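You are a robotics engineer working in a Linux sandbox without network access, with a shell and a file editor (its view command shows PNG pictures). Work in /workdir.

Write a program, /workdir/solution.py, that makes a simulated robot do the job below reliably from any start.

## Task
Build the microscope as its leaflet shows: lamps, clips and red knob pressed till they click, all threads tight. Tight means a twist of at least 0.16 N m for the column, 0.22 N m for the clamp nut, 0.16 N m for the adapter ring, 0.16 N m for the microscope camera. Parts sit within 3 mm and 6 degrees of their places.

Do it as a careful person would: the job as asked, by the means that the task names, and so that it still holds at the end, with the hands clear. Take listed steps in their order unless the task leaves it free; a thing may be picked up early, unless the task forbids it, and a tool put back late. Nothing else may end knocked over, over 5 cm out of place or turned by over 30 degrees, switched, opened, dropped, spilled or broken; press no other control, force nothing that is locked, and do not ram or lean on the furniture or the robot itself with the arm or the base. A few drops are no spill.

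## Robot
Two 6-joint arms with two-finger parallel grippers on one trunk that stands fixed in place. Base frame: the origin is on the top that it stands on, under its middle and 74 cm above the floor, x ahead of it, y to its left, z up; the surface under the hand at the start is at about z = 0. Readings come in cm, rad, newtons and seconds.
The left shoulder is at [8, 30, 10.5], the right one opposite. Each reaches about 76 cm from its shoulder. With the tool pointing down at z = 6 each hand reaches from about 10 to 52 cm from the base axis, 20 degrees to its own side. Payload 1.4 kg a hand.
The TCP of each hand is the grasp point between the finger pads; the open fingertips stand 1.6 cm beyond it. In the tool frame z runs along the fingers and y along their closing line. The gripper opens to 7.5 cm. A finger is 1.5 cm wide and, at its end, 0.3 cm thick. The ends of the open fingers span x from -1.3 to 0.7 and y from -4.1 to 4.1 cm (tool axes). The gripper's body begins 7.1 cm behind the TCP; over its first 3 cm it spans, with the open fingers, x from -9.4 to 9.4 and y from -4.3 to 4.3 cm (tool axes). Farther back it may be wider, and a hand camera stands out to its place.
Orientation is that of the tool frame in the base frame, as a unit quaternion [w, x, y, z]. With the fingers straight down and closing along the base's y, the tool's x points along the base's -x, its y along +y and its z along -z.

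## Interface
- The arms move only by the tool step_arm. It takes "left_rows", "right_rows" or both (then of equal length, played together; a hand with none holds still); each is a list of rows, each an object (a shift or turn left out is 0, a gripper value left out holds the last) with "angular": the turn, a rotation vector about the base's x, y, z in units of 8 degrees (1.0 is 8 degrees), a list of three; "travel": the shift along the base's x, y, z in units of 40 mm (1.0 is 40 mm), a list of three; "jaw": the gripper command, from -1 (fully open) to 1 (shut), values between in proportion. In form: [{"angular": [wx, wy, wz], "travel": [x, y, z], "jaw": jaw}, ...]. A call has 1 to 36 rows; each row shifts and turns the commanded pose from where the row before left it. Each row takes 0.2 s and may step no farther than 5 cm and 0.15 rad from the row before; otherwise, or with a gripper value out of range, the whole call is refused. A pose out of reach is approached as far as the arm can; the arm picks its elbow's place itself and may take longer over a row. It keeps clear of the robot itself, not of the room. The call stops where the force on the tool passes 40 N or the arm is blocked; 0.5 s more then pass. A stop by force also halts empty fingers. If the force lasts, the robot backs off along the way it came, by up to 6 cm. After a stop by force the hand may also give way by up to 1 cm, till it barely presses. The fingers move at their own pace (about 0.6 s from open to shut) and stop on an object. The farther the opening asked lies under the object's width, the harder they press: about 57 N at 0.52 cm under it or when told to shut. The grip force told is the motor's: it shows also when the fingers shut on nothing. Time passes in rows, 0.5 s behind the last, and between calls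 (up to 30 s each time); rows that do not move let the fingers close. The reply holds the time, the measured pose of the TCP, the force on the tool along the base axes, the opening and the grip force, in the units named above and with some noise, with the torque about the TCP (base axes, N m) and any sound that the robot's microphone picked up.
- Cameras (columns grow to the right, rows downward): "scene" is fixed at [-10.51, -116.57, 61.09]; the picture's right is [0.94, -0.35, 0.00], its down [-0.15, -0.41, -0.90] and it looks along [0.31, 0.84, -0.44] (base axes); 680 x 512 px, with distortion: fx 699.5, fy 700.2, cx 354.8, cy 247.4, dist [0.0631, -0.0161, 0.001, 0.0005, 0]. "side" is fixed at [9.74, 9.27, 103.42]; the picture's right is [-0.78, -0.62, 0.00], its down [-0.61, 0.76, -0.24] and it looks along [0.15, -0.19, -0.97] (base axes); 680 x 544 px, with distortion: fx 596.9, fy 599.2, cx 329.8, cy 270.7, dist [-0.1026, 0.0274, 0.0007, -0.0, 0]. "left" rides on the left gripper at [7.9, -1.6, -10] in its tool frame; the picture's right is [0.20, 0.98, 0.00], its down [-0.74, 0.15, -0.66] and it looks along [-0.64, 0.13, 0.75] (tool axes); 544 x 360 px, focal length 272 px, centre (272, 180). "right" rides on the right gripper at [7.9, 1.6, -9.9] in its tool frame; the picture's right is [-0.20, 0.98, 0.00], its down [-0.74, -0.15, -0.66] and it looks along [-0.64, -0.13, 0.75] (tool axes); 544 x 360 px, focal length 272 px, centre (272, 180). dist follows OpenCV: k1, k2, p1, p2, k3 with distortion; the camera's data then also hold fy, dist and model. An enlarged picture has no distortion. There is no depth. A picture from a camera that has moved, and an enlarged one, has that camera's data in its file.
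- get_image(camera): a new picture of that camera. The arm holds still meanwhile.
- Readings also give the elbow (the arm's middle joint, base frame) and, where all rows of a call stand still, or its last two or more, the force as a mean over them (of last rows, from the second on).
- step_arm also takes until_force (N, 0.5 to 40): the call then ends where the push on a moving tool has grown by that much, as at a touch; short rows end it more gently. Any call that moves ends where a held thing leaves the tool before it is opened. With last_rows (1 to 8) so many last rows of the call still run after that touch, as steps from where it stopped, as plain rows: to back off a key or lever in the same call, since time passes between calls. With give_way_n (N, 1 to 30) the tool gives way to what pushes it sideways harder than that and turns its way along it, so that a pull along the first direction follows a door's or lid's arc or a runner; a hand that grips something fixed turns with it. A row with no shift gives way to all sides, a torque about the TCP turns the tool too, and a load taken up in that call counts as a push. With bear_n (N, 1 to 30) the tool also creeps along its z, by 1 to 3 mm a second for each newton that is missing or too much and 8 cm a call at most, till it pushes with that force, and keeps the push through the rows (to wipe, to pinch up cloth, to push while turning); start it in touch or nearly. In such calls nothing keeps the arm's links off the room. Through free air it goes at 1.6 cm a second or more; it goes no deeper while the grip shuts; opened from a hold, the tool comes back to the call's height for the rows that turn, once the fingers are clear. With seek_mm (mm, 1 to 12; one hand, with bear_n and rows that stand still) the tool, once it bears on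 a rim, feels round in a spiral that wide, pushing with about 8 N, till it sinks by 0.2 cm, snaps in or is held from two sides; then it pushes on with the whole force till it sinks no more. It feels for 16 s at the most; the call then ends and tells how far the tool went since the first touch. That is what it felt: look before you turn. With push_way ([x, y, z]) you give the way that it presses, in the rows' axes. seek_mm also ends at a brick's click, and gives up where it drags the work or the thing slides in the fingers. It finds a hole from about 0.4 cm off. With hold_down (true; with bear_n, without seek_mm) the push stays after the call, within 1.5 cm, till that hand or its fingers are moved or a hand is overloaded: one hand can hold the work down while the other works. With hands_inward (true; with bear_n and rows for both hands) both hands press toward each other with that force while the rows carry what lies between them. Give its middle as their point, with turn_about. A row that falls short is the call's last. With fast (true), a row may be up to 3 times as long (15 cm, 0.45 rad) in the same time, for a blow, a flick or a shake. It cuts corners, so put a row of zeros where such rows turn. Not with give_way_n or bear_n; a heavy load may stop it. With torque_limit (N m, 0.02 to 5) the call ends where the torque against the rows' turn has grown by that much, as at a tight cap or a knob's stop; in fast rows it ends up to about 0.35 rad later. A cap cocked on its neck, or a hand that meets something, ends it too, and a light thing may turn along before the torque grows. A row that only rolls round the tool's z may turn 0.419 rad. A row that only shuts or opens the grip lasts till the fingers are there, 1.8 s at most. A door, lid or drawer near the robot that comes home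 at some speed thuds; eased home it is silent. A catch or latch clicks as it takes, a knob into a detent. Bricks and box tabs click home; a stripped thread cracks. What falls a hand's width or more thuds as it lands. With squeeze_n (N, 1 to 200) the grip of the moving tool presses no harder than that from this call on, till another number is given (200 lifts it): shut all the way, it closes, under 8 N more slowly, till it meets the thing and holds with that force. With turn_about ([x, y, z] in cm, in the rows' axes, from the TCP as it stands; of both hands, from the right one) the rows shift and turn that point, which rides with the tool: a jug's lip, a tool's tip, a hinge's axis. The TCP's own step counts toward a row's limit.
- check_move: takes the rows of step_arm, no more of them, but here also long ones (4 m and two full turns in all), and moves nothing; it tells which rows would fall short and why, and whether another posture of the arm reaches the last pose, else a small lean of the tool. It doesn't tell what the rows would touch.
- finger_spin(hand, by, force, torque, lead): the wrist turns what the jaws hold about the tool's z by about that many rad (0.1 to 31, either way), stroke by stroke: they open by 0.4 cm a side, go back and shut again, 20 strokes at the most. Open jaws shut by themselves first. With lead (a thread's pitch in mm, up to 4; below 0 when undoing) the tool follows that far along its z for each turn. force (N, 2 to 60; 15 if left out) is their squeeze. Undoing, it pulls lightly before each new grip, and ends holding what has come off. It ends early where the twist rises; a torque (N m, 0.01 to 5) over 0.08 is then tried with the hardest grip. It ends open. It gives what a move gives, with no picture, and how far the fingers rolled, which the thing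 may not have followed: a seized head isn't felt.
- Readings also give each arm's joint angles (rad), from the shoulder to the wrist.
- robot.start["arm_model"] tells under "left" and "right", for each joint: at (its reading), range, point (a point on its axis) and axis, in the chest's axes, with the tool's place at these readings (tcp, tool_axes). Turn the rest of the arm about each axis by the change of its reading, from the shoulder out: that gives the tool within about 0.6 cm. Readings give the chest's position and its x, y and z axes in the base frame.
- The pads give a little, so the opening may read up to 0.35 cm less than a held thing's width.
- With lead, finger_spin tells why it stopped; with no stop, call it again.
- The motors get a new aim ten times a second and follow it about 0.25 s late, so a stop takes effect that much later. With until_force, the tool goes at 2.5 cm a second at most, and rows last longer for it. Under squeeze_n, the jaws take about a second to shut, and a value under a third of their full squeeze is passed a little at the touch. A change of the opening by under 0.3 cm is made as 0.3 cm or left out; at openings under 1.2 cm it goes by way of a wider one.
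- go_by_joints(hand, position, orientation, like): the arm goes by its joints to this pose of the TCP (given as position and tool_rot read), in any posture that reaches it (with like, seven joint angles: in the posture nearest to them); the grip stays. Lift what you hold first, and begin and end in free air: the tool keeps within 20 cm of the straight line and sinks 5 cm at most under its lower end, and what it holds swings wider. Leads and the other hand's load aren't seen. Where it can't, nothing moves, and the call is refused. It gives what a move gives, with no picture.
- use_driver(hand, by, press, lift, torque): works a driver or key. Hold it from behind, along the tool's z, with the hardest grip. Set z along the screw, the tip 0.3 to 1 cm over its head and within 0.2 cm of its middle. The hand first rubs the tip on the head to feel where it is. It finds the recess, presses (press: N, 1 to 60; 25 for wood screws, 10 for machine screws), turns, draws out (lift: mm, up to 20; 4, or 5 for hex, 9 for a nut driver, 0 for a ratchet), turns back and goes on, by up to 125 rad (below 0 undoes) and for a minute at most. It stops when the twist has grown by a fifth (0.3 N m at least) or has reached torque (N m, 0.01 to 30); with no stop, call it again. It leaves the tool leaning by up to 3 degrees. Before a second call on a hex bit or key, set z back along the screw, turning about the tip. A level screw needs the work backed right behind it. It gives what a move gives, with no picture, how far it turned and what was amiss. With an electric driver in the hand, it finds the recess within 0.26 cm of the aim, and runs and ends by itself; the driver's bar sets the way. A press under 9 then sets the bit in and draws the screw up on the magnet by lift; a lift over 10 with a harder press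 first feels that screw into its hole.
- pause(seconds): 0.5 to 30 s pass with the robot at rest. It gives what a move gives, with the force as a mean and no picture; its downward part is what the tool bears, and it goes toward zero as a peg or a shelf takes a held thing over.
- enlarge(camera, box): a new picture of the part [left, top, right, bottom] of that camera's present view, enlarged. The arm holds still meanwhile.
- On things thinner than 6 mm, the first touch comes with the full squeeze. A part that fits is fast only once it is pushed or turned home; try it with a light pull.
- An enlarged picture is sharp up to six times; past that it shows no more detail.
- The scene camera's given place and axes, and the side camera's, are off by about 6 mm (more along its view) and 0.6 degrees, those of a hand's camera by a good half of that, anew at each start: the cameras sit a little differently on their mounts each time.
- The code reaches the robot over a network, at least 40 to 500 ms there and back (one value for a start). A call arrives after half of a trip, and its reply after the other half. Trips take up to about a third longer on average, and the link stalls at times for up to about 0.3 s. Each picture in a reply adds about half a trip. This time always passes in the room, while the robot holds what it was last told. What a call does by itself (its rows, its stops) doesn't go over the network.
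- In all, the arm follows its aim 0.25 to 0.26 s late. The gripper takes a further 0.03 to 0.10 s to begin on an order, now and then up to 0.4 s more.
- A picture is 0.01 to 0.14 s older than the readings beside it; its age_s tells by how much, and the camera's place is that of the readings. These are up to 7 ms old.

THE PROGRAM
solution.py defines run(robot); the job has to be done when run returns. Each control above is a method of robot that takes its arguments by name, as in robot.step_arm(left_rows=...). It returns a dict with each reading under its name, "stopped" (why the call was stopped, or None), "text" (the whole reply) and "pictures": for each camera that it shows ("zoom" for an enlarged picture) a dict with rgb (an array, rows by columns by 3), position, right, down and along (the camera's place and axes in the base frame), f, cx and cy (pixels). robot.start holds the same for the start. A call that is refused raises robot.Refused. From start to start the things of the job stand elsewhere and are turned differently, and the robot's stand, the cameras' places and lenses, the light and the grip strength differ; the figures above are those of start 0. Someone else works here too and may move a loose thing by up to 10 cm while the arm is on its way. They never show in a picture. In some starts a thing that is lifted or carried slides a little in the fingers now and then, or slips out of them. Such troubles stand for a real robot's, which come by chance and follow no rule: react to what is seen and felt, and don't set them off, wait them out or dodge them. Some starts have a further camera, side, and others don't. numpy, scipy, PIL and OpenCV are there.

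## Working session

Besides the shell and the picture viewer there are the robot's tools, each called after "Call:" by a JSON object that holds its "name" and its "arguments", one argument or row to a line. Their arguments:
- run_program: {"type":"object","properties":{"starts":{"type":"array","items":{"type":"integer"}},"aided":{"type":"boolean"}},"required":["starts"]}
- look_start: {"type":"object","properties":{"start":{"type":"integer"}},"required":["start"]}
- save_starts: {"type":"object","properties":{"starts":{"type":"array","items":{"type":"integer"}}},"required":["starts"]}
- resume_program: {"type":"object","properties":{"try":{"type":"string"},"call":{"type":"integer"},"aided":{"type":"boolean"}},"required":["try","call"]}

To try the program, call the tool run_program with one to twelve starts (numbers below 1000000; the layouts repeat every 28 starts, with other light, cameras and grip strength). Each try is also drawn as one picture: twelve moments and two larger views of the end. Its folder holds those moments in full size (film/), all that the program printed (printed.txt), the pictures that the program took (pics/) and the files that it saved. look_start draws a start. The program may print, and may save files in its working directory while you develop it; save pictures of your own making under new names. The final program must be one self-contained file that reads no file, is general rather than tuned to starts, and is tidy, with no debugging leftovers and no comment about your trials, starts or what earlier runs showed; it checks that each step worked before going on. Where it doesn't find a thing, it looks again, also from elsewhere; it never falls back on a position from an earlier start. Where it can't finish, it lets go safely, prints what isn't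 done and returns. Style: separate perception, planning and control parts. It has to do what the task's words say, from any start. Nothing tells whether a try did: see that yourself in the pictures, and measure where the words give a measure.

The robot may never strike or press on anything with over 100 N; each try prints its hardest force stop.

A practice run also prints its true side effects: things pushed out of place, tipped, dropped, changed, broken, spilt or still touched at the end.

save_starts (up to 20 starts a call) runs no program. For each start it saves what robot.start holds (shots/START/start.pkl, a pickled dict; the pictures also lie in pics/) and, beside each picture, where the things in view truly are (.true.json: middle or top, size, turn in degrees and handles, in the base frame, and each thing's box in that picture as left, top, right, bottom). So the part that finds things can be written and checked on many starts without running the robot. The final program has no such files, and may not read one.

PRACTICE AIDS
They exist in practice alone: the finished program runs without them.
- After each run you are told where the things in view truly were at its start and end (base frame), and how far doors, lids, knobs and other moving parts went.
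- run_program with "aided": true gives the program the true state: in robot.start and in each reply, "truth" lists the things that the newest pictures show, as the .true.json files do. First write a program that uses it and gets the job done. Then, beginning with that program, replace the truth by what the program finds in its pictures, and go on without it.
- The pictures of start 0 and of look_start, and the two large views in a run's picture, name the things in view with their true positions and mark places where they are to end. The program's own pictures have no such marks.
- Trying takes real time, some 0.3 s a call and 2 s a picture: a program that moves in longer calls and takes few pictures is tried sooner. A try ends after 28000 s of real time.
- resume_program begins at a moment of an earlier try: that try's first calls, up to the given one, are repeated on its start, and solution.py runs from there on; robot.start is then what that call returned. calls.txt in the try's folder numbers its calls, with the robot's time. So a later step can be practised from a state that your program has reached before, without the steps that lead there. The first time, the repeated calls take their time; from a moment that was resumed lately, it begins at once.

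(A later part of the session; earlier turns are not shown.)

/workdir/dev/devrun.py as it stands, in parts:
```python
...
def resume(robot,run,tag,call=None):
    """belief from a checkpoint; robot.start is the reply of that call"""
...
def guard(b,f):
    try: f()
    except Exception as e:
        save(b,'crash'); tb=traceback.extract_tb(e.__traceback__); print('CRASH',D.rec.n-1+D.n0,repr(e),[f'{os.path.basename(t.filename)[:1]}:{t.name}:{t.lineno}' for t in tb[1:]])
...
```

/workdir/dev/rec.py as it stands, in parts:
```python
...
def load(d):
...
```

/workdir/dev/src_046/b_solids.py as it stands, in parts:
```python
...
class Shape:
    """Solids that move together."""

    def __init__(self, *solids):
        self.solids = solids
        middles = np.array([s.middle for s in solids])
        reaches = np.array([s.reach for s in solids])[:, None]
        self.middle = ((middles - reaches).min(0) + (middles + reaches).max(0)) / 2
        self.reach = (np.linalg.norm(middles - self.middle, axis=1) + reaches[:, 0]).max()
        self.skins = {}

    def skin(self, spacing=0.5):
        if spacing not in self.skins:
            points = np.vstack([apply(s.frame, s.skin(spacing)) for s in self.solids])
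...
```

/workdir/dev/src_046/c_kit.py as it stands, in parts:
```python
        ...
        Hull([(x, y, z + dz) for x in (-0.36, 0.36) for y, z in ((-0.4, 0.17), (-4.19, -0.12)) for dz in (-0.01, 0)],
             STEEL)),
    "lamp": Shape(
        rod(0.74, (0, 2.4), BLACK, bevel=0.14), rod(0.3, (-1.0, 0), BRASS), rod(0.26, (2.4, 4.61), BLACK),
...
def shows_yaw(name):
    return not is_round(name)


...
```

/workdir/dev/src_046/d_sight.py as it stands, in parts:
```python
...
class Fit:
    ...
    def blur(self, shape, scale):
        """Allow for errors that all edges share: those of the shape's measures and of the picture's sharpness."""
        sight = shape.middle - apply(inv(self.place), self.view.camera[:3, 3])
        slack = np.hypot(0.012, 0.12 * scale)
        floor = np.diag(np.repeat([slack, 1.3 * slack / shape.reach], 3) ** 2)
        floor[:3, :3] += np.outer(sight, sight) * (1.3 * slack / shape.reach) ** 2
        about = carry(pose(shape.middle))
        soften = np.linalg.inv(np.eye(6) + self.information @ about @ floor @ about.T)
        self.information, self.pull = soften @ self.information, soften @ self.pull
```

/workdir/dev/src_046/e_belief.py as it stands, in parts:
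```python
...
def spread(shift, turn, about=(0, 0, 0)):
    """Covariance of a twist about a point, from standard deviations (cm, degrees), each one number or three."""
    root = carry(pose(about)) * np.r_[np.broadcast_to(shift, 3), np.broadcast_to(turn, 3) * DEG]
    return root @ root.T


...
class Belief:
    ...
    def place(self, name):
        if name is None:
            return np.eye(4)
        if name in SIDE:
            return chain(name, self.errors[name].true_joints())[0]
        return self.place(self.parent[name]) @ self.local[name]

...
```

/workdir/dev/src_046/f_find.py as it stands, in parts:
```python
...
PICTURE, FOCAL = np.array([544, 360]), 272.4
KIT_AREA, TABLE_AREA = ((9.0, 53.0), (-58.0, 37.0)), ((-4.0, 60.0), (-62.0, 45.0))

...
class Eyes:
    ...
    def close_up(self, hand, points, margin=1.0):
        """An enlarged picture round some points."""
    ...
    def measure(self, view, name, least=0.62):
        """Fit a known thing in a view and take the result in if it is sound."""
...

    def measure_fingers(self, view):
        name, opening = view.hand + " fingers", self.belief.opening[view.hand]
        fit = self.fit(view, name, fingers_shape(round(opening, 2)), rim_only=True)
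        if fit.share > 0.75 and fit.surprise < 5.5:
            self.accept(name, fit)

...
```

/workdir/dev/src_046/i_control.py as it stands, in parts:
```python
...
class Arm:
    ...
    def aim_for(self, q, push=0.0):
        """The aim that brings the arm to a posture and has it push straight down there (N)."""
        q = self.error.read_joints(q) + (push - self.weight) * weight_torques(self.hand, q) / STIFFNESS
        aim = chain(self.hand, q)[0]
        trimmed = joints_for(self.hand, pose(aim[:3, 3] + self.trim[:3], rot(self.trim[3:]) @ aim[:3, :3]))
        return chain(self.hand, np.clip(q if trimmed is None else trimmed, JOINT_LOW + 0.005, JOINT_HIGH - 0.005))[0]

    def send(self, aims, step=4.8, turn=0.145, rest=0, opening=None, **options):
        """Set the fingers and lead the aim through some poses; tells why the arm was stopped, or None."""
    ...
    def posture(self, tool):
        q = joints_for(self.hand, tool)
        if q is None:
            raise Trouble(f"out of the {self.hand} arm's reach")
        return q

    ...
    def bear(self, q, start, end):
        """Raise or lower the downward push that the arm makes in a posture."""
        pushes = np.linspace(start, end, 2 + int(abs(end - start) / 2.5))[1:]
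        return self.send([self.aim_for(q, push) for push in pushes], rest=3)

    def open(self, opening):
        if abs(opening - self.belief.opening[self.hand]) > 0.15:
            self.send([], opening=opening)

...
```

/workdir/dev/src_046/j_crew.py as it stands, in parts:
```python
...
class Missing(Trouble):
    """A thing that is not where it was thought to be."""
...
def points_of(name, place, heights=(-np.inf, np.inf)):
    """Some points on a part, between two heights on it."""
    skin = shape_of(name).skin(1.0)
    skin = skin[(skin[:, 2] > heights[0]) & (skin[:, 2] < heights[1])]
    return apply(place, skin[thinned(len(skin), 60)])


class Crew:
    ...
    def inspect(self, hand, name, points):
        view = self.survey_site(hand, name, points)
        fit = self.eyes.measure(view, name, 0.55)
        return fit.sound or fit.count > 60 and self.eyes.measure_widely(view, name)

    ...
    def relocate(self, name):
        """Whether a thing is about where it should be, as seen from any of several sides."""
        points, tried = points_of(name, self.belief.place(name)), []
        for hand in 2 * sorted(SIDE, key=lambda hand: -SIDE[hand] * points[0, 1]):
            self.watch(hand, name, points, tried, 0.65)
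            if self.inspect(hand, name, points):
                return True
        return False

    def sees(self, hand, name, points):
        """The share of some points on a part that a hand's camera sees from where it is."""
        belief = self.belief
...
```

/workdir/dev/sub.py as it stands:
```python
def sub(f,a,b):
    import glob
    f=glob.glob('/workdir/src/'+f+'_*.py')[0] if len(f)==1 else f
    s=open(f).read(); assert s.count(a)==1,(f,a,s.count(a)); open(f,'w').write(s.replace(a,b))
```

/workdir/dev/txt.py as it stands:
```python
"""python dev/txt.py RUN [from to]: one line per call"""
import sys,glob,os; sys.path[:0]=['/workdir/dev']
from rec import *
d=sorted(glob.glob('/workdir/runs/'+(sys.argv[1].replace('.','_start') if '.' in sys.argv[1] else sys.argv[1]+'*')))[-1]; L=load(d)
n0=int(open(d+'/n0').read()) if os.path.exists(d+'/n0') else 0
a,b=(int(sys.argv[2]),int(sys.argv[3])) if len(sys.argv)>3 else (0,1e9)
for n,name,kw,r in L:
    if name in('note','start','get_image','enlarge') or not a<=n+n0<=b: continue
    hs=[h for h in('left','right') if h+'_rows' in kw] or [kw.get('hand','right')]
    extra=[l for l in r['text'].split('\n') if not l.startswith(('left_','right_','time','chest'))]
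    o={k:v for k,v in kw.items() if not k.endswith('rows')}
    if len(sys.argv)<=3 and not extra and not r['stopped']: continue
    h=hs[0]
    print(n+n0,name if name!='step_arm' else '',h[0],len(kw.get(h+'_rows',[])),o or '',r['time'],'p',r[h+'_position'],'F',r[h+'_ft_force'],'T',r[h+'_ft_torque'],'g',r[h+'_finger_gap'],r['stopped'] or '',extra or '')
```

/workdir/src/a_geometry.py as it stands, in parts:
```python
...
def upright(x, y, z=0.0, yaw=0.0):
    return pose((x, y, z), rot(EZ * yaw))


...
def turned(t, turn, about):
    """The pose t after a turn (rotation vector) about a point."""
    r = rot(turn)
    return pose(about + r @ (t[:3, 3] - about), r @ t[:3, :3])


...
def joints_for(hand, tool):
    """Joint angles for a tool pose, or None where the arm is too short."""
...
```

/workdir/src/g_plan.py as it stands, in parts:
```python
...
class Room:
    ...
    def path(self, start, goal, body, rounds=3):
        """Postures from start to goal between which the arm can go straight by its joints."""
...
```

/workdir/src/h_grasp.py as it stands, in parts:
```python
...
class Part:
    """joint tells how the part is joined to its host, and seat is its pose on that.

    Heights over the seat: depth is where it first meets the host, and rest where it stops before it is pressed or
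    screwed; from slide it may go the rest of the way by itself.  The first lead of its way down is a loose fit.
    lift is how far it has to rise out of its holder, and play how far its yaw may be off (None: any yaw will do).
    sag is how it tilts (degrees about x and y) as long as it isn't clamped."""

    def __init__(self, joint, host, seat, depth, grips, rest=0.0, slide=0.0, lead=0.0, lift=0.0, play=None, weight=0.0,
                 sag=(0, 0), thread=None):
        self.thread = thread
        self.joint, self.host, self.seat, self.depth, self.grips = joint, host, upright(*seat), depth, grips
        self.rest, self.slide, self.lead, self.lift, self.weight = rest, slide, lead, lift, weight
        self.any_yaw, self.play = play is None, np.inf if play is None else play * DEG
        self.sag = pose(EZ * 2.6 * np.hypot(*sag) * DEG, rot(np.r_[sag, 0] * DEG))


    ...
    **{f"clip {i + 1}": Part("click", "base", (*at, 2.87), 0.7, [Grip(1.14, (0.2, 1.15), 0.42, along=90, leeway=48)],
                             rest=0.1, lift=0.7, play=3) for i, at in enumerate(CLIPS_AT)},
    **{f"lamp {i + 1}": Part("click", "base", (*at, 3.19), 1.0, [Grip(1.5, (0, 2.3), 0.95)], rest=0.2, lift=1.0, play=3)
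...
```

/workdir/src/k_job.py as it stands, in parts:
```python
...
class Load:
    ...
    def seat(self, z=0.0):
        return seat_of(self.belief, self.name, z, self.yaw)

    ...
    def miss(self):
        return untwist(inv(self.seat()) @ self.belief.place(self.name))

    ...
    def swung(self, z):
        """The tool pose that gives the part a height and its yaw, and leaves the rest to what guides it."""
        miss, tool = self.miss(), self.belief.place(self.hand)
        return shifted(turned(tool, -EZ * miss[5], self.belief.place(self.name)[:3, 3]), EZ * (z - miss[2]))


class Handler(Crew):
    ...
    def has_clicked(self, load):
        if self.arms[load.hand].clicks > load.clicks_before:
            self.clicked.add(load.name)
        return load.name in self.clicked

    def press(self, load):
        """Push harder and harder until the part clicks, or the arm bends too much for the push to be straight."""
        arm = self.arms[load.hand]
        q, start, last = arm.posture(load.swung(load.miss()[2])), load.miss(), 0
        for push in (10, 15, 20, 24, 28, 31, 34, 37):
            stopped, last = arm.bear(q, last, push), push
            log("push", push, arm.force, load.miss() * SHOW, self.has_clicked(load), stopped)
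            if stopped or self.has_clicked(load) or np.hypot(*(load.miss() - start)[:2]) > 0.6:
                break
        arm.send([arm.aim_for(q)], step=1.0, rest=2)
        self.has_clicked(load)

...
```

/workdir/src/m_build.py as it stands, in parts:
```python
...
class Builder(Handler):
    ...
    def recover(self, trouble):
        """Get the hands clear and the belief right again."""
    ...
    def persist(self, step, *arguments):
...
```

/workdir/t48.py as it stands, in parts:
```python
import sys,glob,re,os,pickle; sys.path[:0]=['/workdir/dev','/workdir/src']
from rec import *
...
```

```bash
cd /workdir && grep -n "found \|TROUBLE\|mistaken" runs/046_start2*/log.txt | awk -F: '{split($3,a," "); if (a[1]>45) print}' | cut -c1-170 | head -40; grep -n "found.* 1[78][0-9]\.\|found.*-1[78][0-9]\." runs/04*/log.txt | cut -c1-150; cat dev/lg.py; cat dev/st.py
```

```text
runs/046_start20/log.txt:971:538 TROUBLE the spacer is not where it should be
runs/046_start20/log.txt:1003:545 found spacer [34.67 11.16 -0.   -0.01  0.02  0.  ]
runs/046_start20/log.txt:1056:594 TROUBLE the right hand was stopped: stopped in row 4 (right hand): the held thing left the tool; the commanded pose is now the measured 
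runs/046_start20/log.txt:1069:601 found ring light [ 36.67 -19.22  -0.01  -0.01   0.04  -0.03]
runs/046_start21/log.txt:966:556 TROUBLE the screen bracket is not where it should be
runs/046_start21/log.txt:983:561 TROUBLE the screen bracket is not where it should be
runs/046_start22/log.txt:86:51 found spacer [23.83 19.94  0.   -0.02  0.01  0.  ]
runs/046_start22/log.txt:88:52 found adapter [23.75 30.42 -0.    0.01 -0.   -0.  ]
runs/046_start22/log.txt:138:68 found ring light [ 43.49 -19.41  -0.    -0.    -0.    -0.01]
runs/045_start11/log.txt:87:31 found knob [ 35.42  14.01   1.67  -0.01 180.01  -0.  ]
runs/046_start14/log.txt:707:317 found clip 1 [ 53.86  39.57   0.72   0.85  12.07 171.2 ]
"""python dev/lg.py RUN[_startS] [from to] [-a|-q] [-g REGEX]: log with fits folded (only doubtful ones unless -a)"""
import sys,glob,re
V=sys.argv[1:]; G=None
if '-g' in V: i=V.index('-g'); G=V[i+1]; del V[i:i+2]
def rundir(r): return sorted(glob.glob('/workdir/runs/'+(r.replace('.','_start') if '.' in r else r+'*')))[-1]
d=rundir(V[0]); A=[a for a in V[1:] if a[0]!='-']
a,b=(int(A[0]),int(A[1])) if A else (0,1e9); buf=''
for l in open(d+'/log.txt'):
    w=l.split()
    if not w[0].isdigit() or not a<=int(w[0])<=b or G and not re.search(G,l): continue
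    if w[1]=='fit':
        if '-a' in V or 'BAD' in l and '-q' not in V: buf+=' | '+w[0]+' '.join(w[2:]).replace('BAD','X')
    else:
        if buf: print('  ',buf[:500]); buf=''
        print(re.sub(r'(?<![\d.])(-?)0\.',r'\1.',' '.join(w))[:260])
if buf: print('  ',buf[:500])
"""python dev/st.py FIRST [LAST] [-n N]: where each run got to"""
import sys,glob,re,os
A=sys.argv[1:]; N=0
if '-n' in A: i=A.index('-n'); N=int(A[i+1]); del A[i:i+2]
for d in sorted(glob.glob('/workdir/runs/*')):
    k=int(os.path.basename(d).split('_')[0])
    if not int(A[0])<=k<=int(A[1] if len(A)>1 else 1e6) or not os.path.exists(d+'/log.txt'): continue
    L=[l for l in open(d+'/log.txt') if ' fit ' not in l]
    saved=[l.split("SAVED")[1].strip() for l in L if 'SAVED' in l and 'crash' not in l]
    print(os.path.basename(d),'last:',saved[-1] if saved else '-',L[-1].split()[0] if L else '',
          {w:sum(w in l for l in L) for w in ('TROUBLE','DETOUR','wiggled','REDO') if any(w in l for l in L)})
    for l in [l for l in L if 'TROUBLE' in l][:6]+(L[-N:] if N else []): print('    ',re.sub(r'(?<![\d.])(-?)0\.',r'\1.',' '.join(l.split()))[:200])
```

```bash
cd /workdir && cat dev/sub.py && cat > /tmp/e1.py <<'EOF'
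import sys; sys.path.insert(0,'/workdir/dev')
from sub import sub
sub('k','''        """Push harder and harder until the part clicks, or the arm bends too much for the push to be straight."""
        arm = self.arms[load.hand]
        q, start, last = arm.posture(load.swung(load.miss()[2])), load.miss(), 0
        for push in (10, 15, 20, 24, 28, 31, 34, 37):
            stopped, last = arm.bear(q, last, push), push
            log("push", push, arm.force, load.miss() * SHOW, self.has_clicked(load), stopped)
            if stopped or self.has_clicked(load) or np.hypot(*(load.miss() - start)[:2]) > 0.6:
                break
''','''        """Push harder and harder until the part clicks.  One that is a little askew jams, so the firmest pushes rock it."""
        arm, tool = self.arms[load.hand], load.swung(load.miss()[2])
        q, start, last = arm.posture(tool), load.miss(), 0
        for push in (10, 15, 20, 24, 28, 31, 34, 37):
            stopped, last = arm.bear(q, last, push), push
            if push >= load.part.snap and not stopped and not self.has_clicked(load):
                stopped = arm.rock(tool, load.seat()[:3, 3], 3.5 * DEG, push)
            log("push", push, arm.force, load.miss() * SHOW, self.has_clicked(load), stopped)
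            if stopped or self.has_clicked(load) or np.hypot(*(load.miss() - start)[:2]) > 1.0:
                break
''')
sub('i','''    def open(self, opening):''','''    def rock(self, tool, about, angle, push):
        """Keep up a push while the hand leans round a point in a narrow cone."""
        cone = [turned(tool, angle * np.array([np.cos(a), np.sin(a), 0]), about) for a in np.arange(9) * np.pi / 4]
        postures = [joints_for(self.hand, leaning) for leaning in (*cone, tool)]
        return self.send([self.aim_for(q, push) for q in postures if q is not None], 0.5, 0.03, rest=2)

    def open(self, opening):''')
sub('h','''    sag is how it tilts (degrees about x and y) as long as it isn't clamped."""''','''    sag is how it tilts (degrees about x and y) as long as it isn't clamped, and snap the push (N) that should make it click."""''')
sub('h','''                 sag=(0, 0), thread=None):
        self.thread = thread
''','''                 sag=(0, 0), thread=None, snap=28):
        self.thread, self.snap = thread, snap
''')
sub('h','''rest=0.1, lift=0.7, play=3)''','''rest=0.1, lift=0.7, play=3, snap=15)''')
sub('b','''    """Solids that move together."""

    def __init__(self, *solids):
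        self.solids = solids
''','''    """Solids that move together; vague tells by how much (degrees about x, y and z) their turn is hard to see."""

    def __init__(self, *solids, vague=(0, 0, 0)):
        self.solids, self.vague = solids, np.array(vague) * DEG
''')
sub('c','''             STEEL)),
    "lamp"''','''             STEEL), vague=(0, 10, 0)),
    "lamp"''')
sub('d','''        floor[:3, :3] += np.outer(sight, sight) * (1.3 * slack / shape.reach) ** 2
''','''        floor[:3, :3] += np.outer(sight, sight) * (1.3 * slack / shape.reach) ** 2
        floor[3:, 3:] += np.diag(shape.vague ** 2)
''')
sub('f','''KIT_AREA, TABLE_AREA = ((9.0, 53.0), (-58.0, 37.0)), ((-4.0, 60.0), (-62.0, 45.0))''','''KIT_AREA, TABLE_AREA = ((9.0, 53.0), (-58.0, 37.0)), ((2.0, 53.0), (-60.0, 37.0))''')
sub('f','''    def measure_fingers(self, view):''','''    def measure_turned(self, view, name):
        """Fit a thing that is on its spot, but may have been turned any way."""
        belief, parent = self.belief, self.belief.parent[name]
        local, doubt = belief.local[name], belief.doubt(name, parent)

        def share_at(yaw):
            belief.put(name, local @ upright(0, 0, 0, yaw), spread((0.1, 0.1, 0.2), (2, 2, 6)), parent)
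            fit = self.fit(view, name)
            return fit.share * min(1, fit.count / 120)

        share_at(max(np.arange(0, 360, 15) * DEG, key=share_at))
        found = self.measure(view, name, 0.78).sound
        if not found:
            belief.put(name, local, doubt, parent)
        return found

    def measure_fingers(self, view):''')
sub('j','''            if self.inspect(hand, name, points):
                return True
        return False
''','''            if self.inspect(hand, name, points):
                return True
            if self.belief.parent[name] and shows_yaw(name) and self.eyes.measure_turned(self.eyes.close_up(hand, circle), name):
                return True
        return False
''')
sub('j','''        points, tried = points_of(name, self.belief.place(name)), []
        for hand in 2 *''','''        place, tried = self.belief.place(name), []
        points = points_of(name, place)
        circle = np.vstack([points_of(name, place @ upright(0, 0, 0, yaw)) for yaw in np.arange(4) * np.pi / 2])
        for hand in 2 *''')
EOF
python /tmp/e1.py; python dev/lg.py 046.14 185 215
```

```text
def sub(f,a,b):
    import glob
    f=glob.glob('/workdir/src/'+f+'_*.py')[0] if len(f)==1 else f
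    s=open(f).read(); assert s.count(a)==1,(f,a,s.count(a)); open(f,'w').write(s.replace(a,b))
185 squaring [-.02 .01 .18 -.02 -3.08 -.15]
186 push 10 [ .75 -.36 13.12] [-.05 .01 .06 -.07 -2.5 .07] False None
187 push 15 [-.4 .35 17.53] [-.17 .01 -.09 -.12 -2.09 .13] False None
188 push 20 [-.27 -.29 21.52] [-.13 -.05 -.14 -.08 -2.06 .03] False None
189 push 24 [-.51 .69 24.64] [-.32 -.17 -.42 -.51 -1.4 .18] False None
190 push 28 [-.33 .18 27.52] [-.51 -.32 -.93 -1.04 -.71 .09] False None
191 push 31 [-.81 -.08 30.07] [-.51 -.31 -.96 -1.11 -.6 -.02] False None
192 push 34 [ .06 -.83 34.78] [ . .06 .22 .27 -2.49 .02] False stopped in row 5 (left hand): the arm was blocked (hand on something outside); the commanded pose is now the measured one
196 let go [-.03 .03 .17 .2 -2.43 -.19]
    | 198l clip 1 275 0.29/0.5 X
198 END clip 1 [ . -.05 .11 -2.63 4.11 -2.19]
198 REDO clip 1
201 TAKE clip 1 right 14.00 222.00 .42 (0, 0)
    | 202r camera 21 0.81/0.5 X | 202r clip 1 80 0.43/0.5 X | 203r plate 141 0.51/2.7 X | 203r clip 1 300 0.38/1.1 X | 203r clip 1 300 0.52/2.5 X | 205l spacer 128 0.00/0.0 X | 205l clip 1 90 0.44/0.4 X | 206l clip 1 300 0.37/0.7 X | 206l clip 1 300 0.45/2.0 X
206 TROUBLE the clip 1 is not where it should be
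206 SAVED trouble206 wall 631 cpu 68
    | 210l ring light 22 0.82/0.5 X | 210l spacer 164 0.00/0.0 X | 210l clip 1 95 0.51/1.8 X | 211l clip 1 97 0.48/1.8 X | 213r spacer 21 0.05/0.0 X | 213r clip 1 81 0.44/0.3 X | 213r collar 24 0.96/0.6 X | 214r clip 1 300 0.35/0.8 X | 214r clip 1 300 0.45/3.2 X
```

```bash
cd /workdir && python dev/lg.py 046.12 755 790 -q; echo; python dev/lg.py 046.12 1120 1165 -q; echo ------17; python dev/lg.py 046.17 975 1200 -q | grep -v "^[0-9]* remeas\|aligned"
```

```text
755 turn 32.00 .14 [ 4.1 -5.1 4.1] .00 .05 3.46
756 turn 32.00 .09 [-2.8 .4 . ] .00 .05 3.46
757 turn 32.00 -.05 [ 5.9 -5.5 6.7] .00 .05 3.46
760 turn 32.00 .13 [. . .7] .00 .07 3.50
761 turn 32.00 .03 [ 3.7 -3.9 3.3] .00 .07 3.49
762 turn 32.00 .05 [ 3.9 -4. 4.2] .00 .07 3.48
765 turn 32.00 .09 [ .4 -1.5 2.8] .00 .05 3.51
766 turn 32.00 .12 [ 1.1 -3. .4] .00 .05 3.51
767 turn 32.00 .12 [-1.2 -1.9 1.5] .00 .05 3.50
770 turn 32.00 .65 [ 3. -4.8 1.3] .00 .04 3.48
773 turn 25.00 .65 [-2.5 -4.3 .4] .00 .04 3.45
774 TROUBLE the left hand was stopped: the arm can't take that pose from this posture
774 SAVED trouble774 wall 2481 cpu 194
782 TAKE screen bracket right 28.00 180.00 -1.10 (13.5, .88)
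788 at grasp [-.03 .07 .04 -.03 -.04 -.03]
789 width 1.70 1.76

1121 squaring [ .02 .06 .03 .11 .06 -.24]
1123 squaring [-.02 -.02 -.05 .27 -.1 -1.07]
1128 squaring [ .01 . . .49 -.09 .11]
1130 squaring [ .02 .03 -.01 .16 .13 -.36]
1140 ARMS [-.62 -.37 -.22] [.19 .17 .35]
1144 ARMS [-.55 -.34 -.08] [.15 .14 .3 ]
1144 SAVED camera wall 3829 cpu 293
1145 TROUBLE no free path for the right arm
1145 SAVED trouble1145 wall 3847 cpu 306
1150 TAKE monitor right -7.00 .00 2.50 (4.3, 0)
1158 at grasp [ .06 .09 -.13 -.4 .01 .12]
1159 width 1.35 1.40
1161 in hand True [ .17 .4 -.21 3.11 -.32 -.01] force [-4.7 2.5 -3.2]
1161 DETOUR [ 21.95 -11.78 7.98] -91.15 77.00
1164 remeasured right 1 [ -2.28 -21.83 -12.53 -2.71 9.97 .74]
------17
975 turn 9.50 .10 [ .5 -.2 1.7] -.17 -.08 4.76
976 turn 9.50 .05 [-.4 -1.1 1.2] -.17 -.08 4.76
977 turn 9.50 .08 [ .4 -2.1 3.1] -.17 -.08 4.76
978 turn 9.50 .05 [ .5 -1.1 1. ] -.17 -.08 4.76
979 turn 9.50 .04 [-.3 -1.1 .8] -.17 -.08 4.76
980 turn 9.50 .06 [ .8 -2.3 .6] -.17 -.08 4.76
983 turn -114.00 .05 [-2.3 .6 .6] -.17 -.08 4.76
984 width 4.35 4.40
985 turn 9.50 .07 [ .3 -.9 2.2] -.17 -.08 4.76
986 turn 9.50 .07 [1.3 . 2.8] -.17 -.08 4.76
987 turn 9.50 .03 [1.3 .1 1.4] -.17 -.08 4.76
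988 turn 9.50 .10 [ .2 -.1 3.4] -.17 -.08 4.76
989 turn 9.50 .05 [ .7 -.4 1.9] -.17 -.08 4.76
990 turn 9.50 .01 [1.6 .1 2.1] -.17 -.08 4.76
991 turn 9.50 .07 [1.5 .3 1.1] -.17 -.08 4.76
992 turn 9.50 .04 [ .4 -1.7 .7] -.17 -.08 4.76
993 turn 9.50 .02 [ .7 -.1 2.4] -.17 -.08 4.76
994 turn 9.50 .05 [ .2 -1.4 1.3] -.17 -.08 4.76
995 turn 9.50 .06 [-.3 -.9 1.6] -.17 -.08 4.76
996 turn 9.50 .04 [ .8 -1.5 1.2] -.17 -.08 4.76
999 turn -114.00 .01 [-1. .5 -.3] -.17 -.08 4.76
1000 width 4.32 4.40
1001 turn 9.50 .12 [ 3.3 -.5 4.7] -.17 -.08 4.76
1002 turn 9.50 .06 [ .5 -.7 2.9] -.17 -.08 4.76
1003 turn 9.50 .05 [ 1.2 -1. 1.7] -.17 -.08 4.76
1004 turn 9.50 .07 [ .2 -1.1 3.5] -.17 -.08 4.76
1005 turn 9.50 .05 [ 1.3 -.5 3.7] -.17 -.08 4.76
1006 turn 9.50 .05 [ 1.7 -.9 4. ] -.17 -.08 4.76
1007 turn 9.50 .04 [ .9 -.6 1. ] -.17 -.08 4.76
1008 turn 9.50 .04 [-.2 -1.7 .8] -.17 -.08 4.76
1009 turn 9.50 .05 [ .3 -1.9 1.3] -.17 -.08 4.76
1010 turn 9.50 .04 [-.3 -.8 1.3] -.17 -.08 4.76
1011 turn 9.50 .06 [ .2 -2. 2.4] -.17 -.08 4.76
1012 turn 9.50 .03 [-.4 -1. 1. ] -.17 -.08 4.76
1015 turn -114.00 .02 [-1.9 1.4 .7] -.17 -.08 4.76
1016 width 4.30 4.40
1017 turn 9.50 .11 [1.3 .4 2.3] -.17 -.08 4.76
1018 turn 9.50 .10 [ 1.8 -.3 3.8] -.17 -.08 4.76
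1019 turn 9.50 .04 [ .6 -1. 1.6] -.17 -.08 4.76
1020 turn 9.50 .06 [ .6 -.3 2.9] -.17 -.08 4.76
1021 turn 9.50 .05 [ .7 -.9 2.8] -.17 -.08 4.76
1022 turn 9.50 .05 [ .2 -1.6 2.6] -.17 -.08 4.76
1023 turn 9.50 -.01 [ .1 -.8 .7] -.17 -.08 4.76
1024 turn 9.50 .08 [ .9 -2.6 .2] -.17 -.08 4.76
1025 turn 9.50 .06 [ .7 -1.9 2.2] -.17 -.08 4.76
1026 turn 9.50 .08 [ 1.5 -1.5 .8] -.17 -.08 4.76
1027 turn 9.50 .03 [-.4 -1.2 .9] -.17 -.08 4.76
1028 turn 9.50 .10 [ .7 -4.3 .2] -.17 -.08 4.76
1031 turn -114.00 -.01 [-1.7 .3 1.4] -.17 -.08 4.76
1032 width 4.30 4.40
1033 turn 9.50 .08 [ .1 -.8 2.2] -.17 -.08 4.76
1034 turn 9.50 .11 [ 3.7 -1.1 4.4] -.17 -.08 4.76
1035 turn 9.50 .06 [1.2 .5 2.3] -.17 -.08 4.76
1036 turn 9.50 .08 [ 1.5 -.5 3.1] -.17 -.08 4.76
1037 turn 9.50 .05 [ 1. -.9 3.1] -.17 -.08 4.76
1038 turn 9.50 .10 [ .2 -.4 2.8] -.17 -.08 4.76
1039 turn 9.50 .06 [ 1.4 -.3 2.7] -.17 -.08 4.76
1040 turn 9.50 .05 [ .5 -2.8 1.1] -.17 -.08 4.76
1041 turn 9.50 .04 [ .1 -.9 .6] -.17 -.08 4.76
1042 turn 9.50 .03 [ 1.4 -.2 1.7] -.17 -.08 4.76
1043 turn 9.50 .02 [ .4 -1.5 1.4] -.17 -.08 4.76
1044 turn 9.50 .02 [ .1 -1.8 .5] -.17 -.08 4.76
1047 turn -114.00 -.01 [-1.8 .3 .2] -.17 -.08 4.76
1048 width 4.32 4.40
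1048 TROUBLE the camera doesn't get tight
1048 SAVED trouble1048 wall 4044 cpu 259
1054 RATCHET .00 96.00 88.00 348.00
1054 TURN camera right 56.00 108.00 2.80
1063 turn 35.18 .09 [-.4 -1.5 -.1] -1.27 .03 4.76
1066 turn 90.11 .01 [ .8 -4.7 . ] -2.28 .01 4.76
1071 turn 88.14 .04 [ 1.2 -2.2 .9] -1.60 .00 4.76
1074 turn 89.84 -.02 [.3 . 1.5] -1.39 -.03 4.76
1077 turn 89.11 .02 [-.4 -.6 .1] -1.14 -.04 4.78
1080 turn 89.58 .04 [ .5 -.5 .4] -1.06 -.05 4.78
1083 turn 90.04 .03 [ 1.1 -1.4 -.3] -1.37 -.04 4.78
1086 turn -18.50 .05 [-.9 .3 .5] -1.06 -.04 4.76
1088 TAKE lens left 88.00 348.00 6.20 (0, 0)
1094 at grasp [ .02 -.01 .06 .2 -.14 -.07]
1095 width 4.30 4.40
1096 turn 9.60 .17 [.4 .1 2.4] -.91 -.05 4.76
1097 turn 9.60 .22 [ .8 -1.1 1.9] -.91 -.05 4.76
1098 turn 9.60 .28 [ 2. -.6 1.7] -.91 -.05 4.76
1099 turn 9.60 .29 [ 1.4 -.1 3.1] -.91 -.05 4.76
1100 turn 9.60 .48 [ 1.1 -.9 1.8] -.91 -.05 4.76
1103 turn -48.00 .06 [-1.8 .7 -.3] -.91 -.05 4.76
1104 width 4.32 4.40
1105 turn 9.60 .40 [ 1.1 -.4 2.1] -.91 -.05 4.76
1113 askew -2.81
1114 turn -2.81 .01 [.2 .1 2.1] -.92 -.05 4.78
1116 askew -1.45
1123 ARMS [-.73 -1.45 -.67] [.25 .24 .47]
1127 ARMS [-.8 -1.43 -.37] [.17 .16 .36]
1127 SWING focus arm -.53
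1130 TAKE focus arm right 77.00 120.00 .80 (0, -10.0)
1138 at grasp [-.25 .08 -.05 -.27 -.42 .1 ]
1139 width 5.15 5.20
1146 squaring [-.04 -. -.01 .24 -.96 -.72]
1151 squaring [-.04 .01 -.02 .1 -1.01 -.09]
1158 ARMS [-.37 -.85 -.38] [.2 .2 .62]
1162 ARMS [-.42 -.85 -.21] [.14 .14 .4 ]
1162 SAVED camera wall 4569 cpu 295
1164 TAKE monitor right 21.00 .00 5.40 (2, 0)
1168 TROUBLE the monitor is not where it should be
1168 SAVED trouble1168 wall 4595 cpu 309
1177 TAKE monitor right 7.00 180.00 4.50 (-2, 0)
1185 at grasp [-.03 .09 .16 -.29 .06 .13]
1186 width 1.36 1.40
1188 in hand True [-.16 .06 -.18 .57 .77 .2 ] force [-1.9 . -1.9]
1188 DETOUR [16. 6. .] -120.00 None
1196 aside [-.02 -.1 .47 -.12 .3 .01]
```

```bash
cd /workdir && python dev/lg.py 046.17 850 945 -q | grep -v "^[0-9]* remeas\|aligned" | cut -c1-120| head -70; python dev/txt.py 046.12 773 775 2>&1 | cut -c1-400; for s in 12 13 17 18 20 21 22; do echo $s $(python dev/lg.py 046.$s -q | awk '/TURN/{printf "\n  %s:",$3} / turn /{ if ($4>0.2) printf " %s",$4}'); done
```

```text
852 at grasp [ .01 .06 .04 -.04 .16 .05]
853 width 4.74 4.80
855 in hand True [-.01 -.02 .19 -.28 .6 .08] force [-1.1 -6.4 -2.8]
867 lowered .15 [ .03 .12 .37 -.02 .27 -.34] [. 1.5 1.8]
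868 nudged [ .04 .11 .3 -.21 .32 -.33] [.2 .82 2.76]
871 let go [ .04 .11 .3 -.21 .32 -.33]
873 END camera [-.06 -.02 .3 .06 -.31 . ]
873 RATCHET .00 114.00 88.00 348.00
873 TURN camera right 63.00 114.00 2.80
882 turn 53.73 .03 [ 1.4 -1.2 .9] -1.70 .31 4.78
885 turn 89.95 .06 [ 1.3 -3.2 -.2] -1.70 .19 4.76
888 turn 89.99 .11 [ 1.1 -3.3 .5] -1.18 .15 4.76
891 turn 89.15 -.02 [ .7 -1.9 .1] -1.09 .13 4.76
894 turn 90.54 .03 [-.3 -1.1 1.4] -.92 .10 4.76
897 turn 89.31 -.02 [-.3 -.2 1.6] -.99 .10 4.76
900 turn 90.40 .02 [-.5 -1. 1.9] -.64 .08 4.76
903 turn 88.81 .03 [ .9 -1.8 .6] -1.78 .02 4.76
906 turn 89.98 .04 [ 1.3 -1.5 .2] -1.16 -.05 4.76
909 turn 89.10 .00 [ 1.3 -1. .1] -.74 -.07 4.76
912 turn -23.88 -.01 [-1.9 1. .5] .18 -.08 4.76
914 TAKE lens left 88.00 348.00 6.20 (0, 0)
919 at grasp [-.07 -.08 -.04 .18 -.03 .24]
920 width 4.30 4.40
921 turn 9.50 .03 [-.7 -.9 .8] -.17 -.08 4.76
922 turn 9.50 .06 [ .2 -1.7 2.4] -.17 -.08 4.76
923 turn 9.50 .04 [-.4 -1.5 2.6] -.17 -.08 4.76
924 turn 9.50 .12 [1.4 . 3.4] -.17 -.08 4.76
925 turn 9.50 .10 [ .9 -1.9 2.6] -.17 -.08 4.76
926 turn 9.50 .07 [ .7 -.7 3. ] -.17 -.08 4.76
927 turn 9.50 .03 [ .8 -1.9 1.8] -.17 -.08 4.76
928 turn 9.50 .05 [ .2 -1.6 -.2] -.17 -.08 4.76
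929 turn 9.50 .08 [-.4 -2. 1.1] -.17 -.08 4.76
930 turn 9.50 .05 [-.2 -2.3 .6] -.17 -.08 4.76
931 turn 9.50 .02 [ .4 -2.3 -.1] -.17 -.08 4.76
932 turn 9.50 .04 [-.2 -3.1 1.1] -.17 -.08 4.76
935 turn -114.00 .00 [-1.1 .2 . ] -.17 -.08 4.76
936 width 4.35 4.40
937 turn 9.50 .04 [ 1.2 -.4 1.7] -.17 -.08 4.76
938 turn 9.50 .08 [ .6 -.3 2.4] -.17 -.08 4.76
939 turn 9.50 .05 [ .6 -.3 3.2] -.17 -.08 4.76
940 turn 9.50 .00 [ 1. -.6 2.5] -.17 -.08 4.76
941 turn 9.50 .08 [1.2 .4 2.4] -.17 -.08 4.76
942 turn 9.50 .06 [ .4 -.9 2. ] -.17 -.08 4.76
943 turn 9.50 .05 [ .1 -1.1 .6] -.17 -.08 4.76
944 turn 9.50 .07 [ . -1.1 .8] -.17 -.08 4.76
945 turn 9.50 .07 [ 1. -.8 1.9] -.17 -.08 4.76
773  l 6 {'squeeze_n': 40} 1335.9 p [42.91, -6.89, 23.18] F [-2.5, -4.3, 0.4] T [0.05, -0.17, 0.66] g 3.45  ["left joints allow a turn about the tool's z of: [1.92, -2.094]"]
774  l 3  1337.4 p [42.94, -6.94, 23.26] F [0.6, 0.2, 0.0] T [0.01, 0.03, 0.02] g 4.85  ["left hand out of reach, approached as far as the arm can: row 1 (row 1: the arm can't take that pose from this posture; short by 0.0 cm and 0.07 rad)", "left joints allow a turn about the tool's z of: [1.92, -2.094]"]
775  r 1  1338.4 p [43.11, -20.19, 18.94] F [-0.9, -0.8, 0.2] T [0.0, -0.06, 0.06] g 1.7  ["right joints allow a turn about the tool's z of: [3.665, -0.349]"]
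12 column: .31 .29 .25 nut: .65 .65 nut: .48 .58 adapter: camera: .22 .23 .26 .25 .48 .40
13 column: .23 .30 .31 .31 .57 nut: .33 .28 .27 .60 adapter: camera: .24 .33 .28 .31 .28 .39 .40
17 column: .36 .47 nut: .27 .47 .62 adapter: camera: camera: .22 .28 .29 .48 .40
18 column: .46 .25 .39 nut: .28 .45 adapter: camera: .26 .32 .23 .31 .35 .34 .39 .24 .37
20 column: .27 .26 .24 .21 .26 .33 .22 .23 .24 .25 .25 .34 .27 .31 nut: .21 .59 .22 .22 .36 .35 .26 .37 .21 .75 .39 adapter: camera: .24 .35 .31 .24 .55 .37
21 column: .28 .34 .25 .31 nut: .54 .27 .45 .55 adapter: camera: .23 .27 .30 .35 .48 .35 .41
22 column: .25 .35 .27 nut: .47 .39 .33 .63 adapter: camera: .32 .33 .60 .31 .33 .42
```

```bash
cd /workdir && python - <<'EOF'
import sys; sys.path.insert(0,'/workdir/dev')
from sub import sub
sub('l','while len(twists) < 8:','while len(twists) < 14:')
EOF
cat > solution.py <<'EOF'
import sys; sys.path.insert(0,'/workdir/dev')
from devrun import *
def run(robot):
    robot,b,B,S=resume(robot,'046.14','trouble206')
    def main():
        b.recover(Missing('clip 1'))
        for n in ('clip 1','clip 2','lamp 1'): b.persist(b.install,n); b.done.append(n)
    guard(b,main)
EOF
ls runs/046_start14 | head -20; (time python dev/smoke.py 15) 2>&1 | tail -12
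```

```text
calls.txt
film
film.png
im
log.txt
pics
printed.txt
rec.pkl
solution.py
state_crash.pkl
state_knob.pkl
state_plate.pkl
state_trouble206.pkl
state_trouble317.pkl
state_trouble321.pkl
state_trouble325.pkl
15 OK 19 calls 464 cpu 104 rss 123 ['D:monitoh']

real	1m44.418s
user	1m45.026s
sys	0m0.124s
```

Call:
{"name": "resume_program", "arguments": {
  "try": "046_start14",
  "call": 206
}}

```text
start 14: the program ran to its end; ended at 498 s after 105 calls; force stops 0; side effects: none; picture: runs/052_start14/film.png
truly, at the start (base frame, cm): microscope base middle [35.4, -6.3, 2.0], turned -86.0 degrees; stage plate middle [32.4, -37.7, 1.8], turned -93.0 degrees; collar middle [13.1, 2.8, 0.6], turned -61.0 degrees; lamp bracket middle [29.3, 8.9, 1.0], turned -92.0 degrees; ring light middle [44.2, -20.0, 1.1], turned -97.0 degrees; spacer tube middle [31.3, 15.6, 2.3], turned -86.0 degrees; focus arm middle [30.7, -21.3, 2.0], turned -89.0 degrees; screen bracket middle [45.0, 17.0, 0.9], turned -107.0 degrees; brass washer middle [34.4, -29.6, 1.7], turned -93.0 degrees; zoom lens middle [31.4, 23.4, 4.8], turned -85.0 degrees; small monitor middle [47.7, -39.4, 4.4], turned -93.0 degrees; stage clip middle [40.7, -38.6, 1.9], turned -93.0 degrees; spot lamp middle [40.7, -28.9, 4.4], turned -93.0 degrees; stage clip middle [40.5, -43.1, 1.9], turned -93.0 degrees; spot lamp middle [40.5, -33.6, 4.4], turned -93.0 degrees; dimmer knob middle [37.2, 17.4, 0.9], turned -96.0 degrees
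truly, at the end (base frame, cm): microscope base middle [35.4, -6.3, 2.0], turned -86.0 degrees; stage plate middle [32.9, -6.4, 2.3], turned 33.0 degrees; collar middle [13.1, 2.8, 0.6], turned -61.0 degrees; lamp bracket middle [29.3, 8.9, 1.0], turned -92.0 degrees; ring light middle [44.2, -20.0, 1.1], turned -97.0 degrees; spacer tube middle [39.6, 4.4, 2.3], turned -43.0 degrees; focus arm middle [30.7, -21.3, 2.0], turned -89.0 degrees; screen bracket middle [45.0, 17.0, 0.9], turned -107.0 degrees; brass washer middle [34.4, -29.6, 1.7], turned -93.0 degrees; zoom lens middle [31.4, 23.4, 4.8], turned -85.0 degrees; small monitor middle [47.7, -39.4, 4.4], turned -93.0 degrees; stage clip middle [35.3, -4.1, 3.1], turned -86.0 degrees; spot lamp middle [38.1, -0.3, 5.6], turned -87.0 degrees; stage clip middle [35.5, -8.5, 3.1], turned -86.0 degrees; spot lamp middle [40.5, -33.6, 4.4], turned -93.0 degrees; dimmer knob middle [27.3, -12.6, 3.2], turned 165.0 degrees
```

```bash
cd /workdir && python dev/lg.py 052 -q | cut -c1-150 | head -70; grep "fit . spacer\|found spacer" runs/046_start14/log.txt | head -20; cat runs/046_start14/printed.txt | tail -5
```

```text
215 REDO clip 1
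217 TAKE clip 1 right 14.00 66.00 .42 (0, 0)
225 at grasp [-.06 -.11 .14 .23 -.09 -.27]
226 width .94 1.14
228 remeasured right 1 [ -.1 -.09 .25 -1.41 2.92 -35.24]
231 remeasured left 1 [ .05 -.01 .11 1.2 .92 -34.26]
233 squaring [ .05 -.01 .13 1.08 .1 -34.05]
238 squaring [ .03 -. .06 1.3 -.51 .22]
239 push 10 [.49 1.32 9.96] [ .04 -.01 -.14 1.25 -.54 .22] True None
243 let go [ .02 .04 -.01 1.33 -.52 .12]
245 END clip 1 [ .02 .01 -.1 .36 -.03 1.14]
247 TAKE clip 2 right 14.00 90.00 .42 (0, 0)
253 at grasp [-.05 -.07 -.03 .06 -.13 -.02]
254 width .94 1.14
256 in hand True [ . -.02 .02 2.56 -.35 -1.58] force [-.7 -.1 -1.2]
259 remeasured right 1 [-.03 .21 1.86 -1.2 .42 -.21]
262 remeasured left 1 [-.03 .13 1.94 -1.26 .56 -.18]
265 aligned [-.01 -.02 .88 -.38 -.27 .18]
266 lowered .00 [-.05 .06 .56 -.13 -.15 .28] [2.5 .2 4.5]
267 nudged [ .05 -.06 -.06 -.17 -.17 .25] [1.04 .47 4.74]
269 squaring [-. -.01 -.01 .09 -.47 .18]
272 let go [-. -.01 -.01 .09 -.47 .18]
274 END clip 2 [ . .03 -.04 .83 -. .14]
276 TAKE lamp 1 right 35.00 84.00 .95 (0, 0)
284 at grasp [ .18 -.07 .09 .04 .12 -.03]
285 width 1.40 1.50
287 in hand True [ .02 .1 .18 .84 -.22 -2.34] force [-.5 -.1 -.6]
291 remeasured right 1 [ .34 .13 2.31 -1.02 .24 -.11]
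294 remeasured left 1 [ .41 .03 2.11 -1.25 -.01 -.12]
298 aligned [ .02 .02 1.39 -. -.07 .1 ]
299 lowered .10 [-.05 .02 .28 .33 .14 .11] [-1.6 -3.3 -1. ]
301 squaring [-. .04 .31 .37 .09 .02]
302 push 10 [ .32 -.05 9.38] [ .05 -.1 -.04 .22 .07 -.11] False None
303 push 15 [-.22 -.12 14.16] [ .15 -.23 -.18 -.18 -.22 -.01] False None
304 push 20 [ .42 . 18.62] [ .23 -.31 -.33 -.33 -.31 -.01] False None
305 push 24 [ 1.18 1.14 20.95] [ .33 -.44 -.61 -.82 -.78 .01] True None
309 let go [ .02 .05 -.03 .45 . -.33]
311 END lamp 1 [ .01 .01 -.02 -.08 -.11 -.05]
14 found spacer [31.47 16.12 -0.   -0.   -0.01  0.06]
23    fit l spacer 104 1.00/1.7 
34    fit r spacer 14 1.00/0.2 BAD
38    fit r spacer 16 1.00/0.9 BAD
39    fit r spacer 16 1.00/0.8 BAD
47    fit l spacer 107 0.90/0.6 
51    fit l spacer 169 0.00/0.0 BAD
64    fit r spacer 20 0.20/0.1 BAD
102    fit r spacer 26 0.09/0.1 BAD
174    fit r spacer 13 0.23/0.1 BAD
205    fit l spacer 128 0.00/0.0 BAD
210    fit l spacer 164 0.00/0.0 BAD
213    fit r spacer 21 0.05/0.0 BAD
216    fit l spacer 130 0.00/0.0 BAD
219    fit r spacer 39 0.03/0.1 BAD
225    fit r spacer 39 0.06/0.0 BAD
232    fit l spacer 82 0.00/0.0 BAD
235    fit l spacer 86 0.07/0.2 BAD
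241    fit l spacer 101 0.00/0.0 BAD
245    fit l spacer 101 0.00/0.0 BAD
CRASH 325 RuntimeError('cut off') ['m:build:16', 'm:persist:206', 'd:keep:32']
```

```bash
cd /workdir && python dev/txt.py 046.14 44 54 | cut -c1-200; python dev/lg.py 046.14 44 60 -q; grep -h "truly\|spacer" runs/046_start20/printed.txt | head; python dev/lg.py 046.20 530 550 -q; grep "found spacer" runs/046_start20/log.txt;  grep "found lamp bracket" runs/046_start17/log.txt; grep "found screen" runs/045_start9/log.txt; for r in 046_start20:spacer "046_start17:lamp bracket" "045_start9:screen bracket"; do grep "fit . ${r#*:}" runs/${r%%:*}/log.txt | awk '{printf "%s:%s ", $1,$(NF-($NF=="BAD"))}' | cut -c1-900; echo; done
```

```text
46  l 13  88.5 p [25.1, 23.11, 13.48] F [0.9, 0.0, -0.2] T [0.03, -0.03, 0.04] g 7.5  ["left joints allow a turn about the tool's z of: [3.316, -0.873]"]
49  l 1  93.3 p [25.11, 23.12, 13.52] F [0.0, 0.4, -0.3] T [0.02, -0.02, 0.01] g 3.5  ["left joints allow a turn about the tool's z of: [3.316, -0.873]"]
50  l 17  97.8 p [35.86, 18.07, 6.55] F [0.5, -0.7, 0.8] T [-0.01, 0.02, -0.01] g 3.5  ["left joints allow a turn about the tool's z of: [2.094, -2.269]"]
53  l 3  100.3 p [36.28, 17.65, 4.19] F [0.1, 0.6, 0.7] T [-0.01, 0.0, 0.02] g 3.5  ["left joints allow a turn about the tool's z of: [2.094, -2.094]"]
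44 sighting screen bracket 44 .92 .77 .84 [47.2 23.74]
44 found screen bracket [ 47.17 23.78 -.01 . .05 -106.93]
45 sighting nut 45 .90 .78 .89 [41.78 32.36]
45 found nut [41.79 32.36 . -. .01 -. ]
45 looking for adapter [24.75 23.39 1.17]
48 sighting adapter 48 .69 .68 .83 [24.75 23.27]
48 found adapter [24.75 23.27 -. . .01 .01]
50 TAKE knob left 14.00 336.00 .40 (0, 0)
55 at grasp [-.02 -.07 -.07 -.04 -.26 .09]
56 width 2.05 2.22
58 in hand True [ .11 -.04 .03 -.06 -.1 .07] force [ 4. -.3 .2]
532 END lamp bracket [ .01 .02 .09 1.23 .32 -.92]
532 SAVED lamp bracket wall 1282 cpu 127
533 TAKE spacer left 49.00 312.00 2.60 (0, 0)
538 TROUBLE the spacer is not where it should be
538 SAVED trouble538 wall 1302 cpu 135
541 looking for spacer [30.86 16.57 . ]
545 sighting spacer 545 .93 .94 .99 [34.68 11.15]
545 found spacer [34.67 11.16 -. -.01 .02 . ]
548 TAKE spacer right 35.00 60.00 2.60 (0, 0)
17 found spacer [30.73 16.5  -0.    0.03 -0.03  0.26]
545 found spacer [34.67 11.16 -0.   -0.01  0.02  0.  ]
45 found lamp bracket [ 34.65   7.96  -0.    -0.02  -0.01 -89.42]
381 found lamp bracket [ 27.1   11.35   0.    -0.11   0.06 -89.26]
7 found screen bracket [ 42.99  24.05  -0.     0.01   0.01 -84.34]
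651 found screen bracket [ 36.48  21.51  -0.01   0.09   0.04 -91.72]
25:1.00/1.2 38:1.00/0.7 39:1.00/0.7 44:1.00/0.7 48:0.01/0.1 318:0.03/0.1 457:0.05/0.1 469:0.05/0.2 493:0.04/0.4 496:0.03/0.0 531:0.12/0.1 534:0.17/2.9 535:0.07/1.7 535:0.34/3.2 537:0.00/0.2 538:0.00/0.0 538:0.00/0.0 549:1.00/2.2 550:0.99/1.7 552:0.99/5.3 559:0.99/0.5 561:0.97/0.8 562:0.97/1.3 564:1.00/0.7 565:0.93/1.2 569:0.98/1.2 570:0.98/1.2 582:0.84/1.1 600:0.96/1.6 616:0.85/0.4 617:0.61/1.5 619:0.97/1.1 623:0.59/0.9 680:1.00/0.7 684:0.89/0.5 708:0.50/0.2 713:0.50/0.1 920:0.92/0.6 923:0.94/0.6 935:0.98/0.6 936:1.00/0.8 952:0.88/1.4 1115:1.00/1.2 1147:1.00/0.1 1149:0.71/0.2 1151:1.00/0.6 1153:0.86/1.2 1156:0.84/0.2 1157:1.00/0.6 1163:0.58/0.1 1164:0.56/1.4 1169:1.00/1.6 1177:0.91/2.9 1185:1.00/0.4 1187:1.00/0.3 1188:0.89/0.4 1191:0.96/0.8 1192:0.98/1.5 1194:1.00/1.7 1198:0.93/1.2 1199:0.97/1.2 1200:0.77/0.1 1201:0.64/0.9 1202:0.97/1.0 1203:0.65/0.3 1210:1.00/3.2 1211:0.59/0.4 1218:1.00

48:0.79/3.3 92:0.97/2.9 126:0.92/2.5 331:0.92/5.9 364:0.02/0.5 365:0.03/0.8 365:0.15/3.4 367:0.09/1.3 368:0.05/0.8 368:0.04/1.0 385:0.96/3.2 386:0.95/1.5 388:0.86/3.8 395:0.74/1.8 397:0.86/0.4 398:0.88/0.2 400:0.78/2.3 401:0.78/4.2 406:0.87/2.0 407:0.86/1.2 413:0.77/1.6 414:0.83/1.3 419:0.87/1.0 452:0.97/1.1 465:0.65/2.4 466:0.61/2.7 468:0.85/0.3 469:0.77/2.1 471:0.86/2.8 472:0.78/1.9 478:0.77/2.9 479:0.63/2.0 482:0.75/1.3 483:0.76/1.0 485:0.98/0.4 489:0.91/0.8 509:0.87/0.4 549:0.82/0.6 761:0.60/2.8 1121:0.91/0.7 1123:0.87/0.9 1125:0.89/0.6 1127:0.88/1.8 1131:0.60/0.4 1143:0.55/1.5 1144:0.35/1.3 1145:0.41/1.1 1150:0.54/3.2 1156:0.85/0.9 1158:0.90/1.4 1160:0.87/0.9 1162:0.80/1.8 1167:0.92/0.5 1172:0.89/0.3 1173:0.88/0.2 1204:0.93/0.9 1205:0.01/0.2 1207:0.87/2.4 1211:0.98/0.4 1234:0.71/1.2 1236:0.86/0.8 1238:0.88/0.9 1240:0.80/0.9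 

9:0.83/1.8 11:0.93/2.0 15:0.94/1.5 35:0.80/2.0 66:0.94/1.3 178:0.91/2.0 250:0.84/1.5 280:0.93/0.7 386:0.94/1.0 437:0.79/2.3 473:0.59/1.2 484:0.84/0.4 539:0.88/2.5 585:0.99/1.4 604:1.00/0.7 641:0.01/0.4 642:0.01/0.4 642:0.02/0.7 644:0.01/0.9 645:0.03/0.1 645:0.06/1.1 655:0.88/1.7 656:0.85/0.7 658:0.82/2.1 663:0.68/1.3 665:0.86/0.8 666:0.65/1.5 668:0.82/1.0 669:0.88/2.1 671:0.85/2.8 679:0.93/2.2 680:0.92/1.5 682:0.76/3.4 683:0.77/3.0 689:0.94/2.4 690:0.74/1.3 694:0.94/1.7 695:0.82/1.9 699:0.84/2.3 713:0.64/2.9 714:0.93/3.4 716:0.76/1.9 717:0.89/4.9 719:0.90/4.5 720:0.94/3.7 727:0.50/3.3 728:0.80/2.3 742:0.46/2.0 743:0.80/1.2 745:0.63/2.4 746:0.99/0.3 748:0.47/2.2 749:0.74/2.9 757:0.57/1.7 758:0.51/2.2 761:0.67/1.4 762:0.65/2.2 764:0.53/2.1 764:0.66/2.6 767:0.79/1.3 768:0.82/1.2 770:0.78/2.0 771:0.86/3.1 775:0.82/1.9 776:0.78/1.3 779:0.65/1.2 867:0.88/1.5 869:0.92/2.1 882:0.19/1.8 883:0.22/
```

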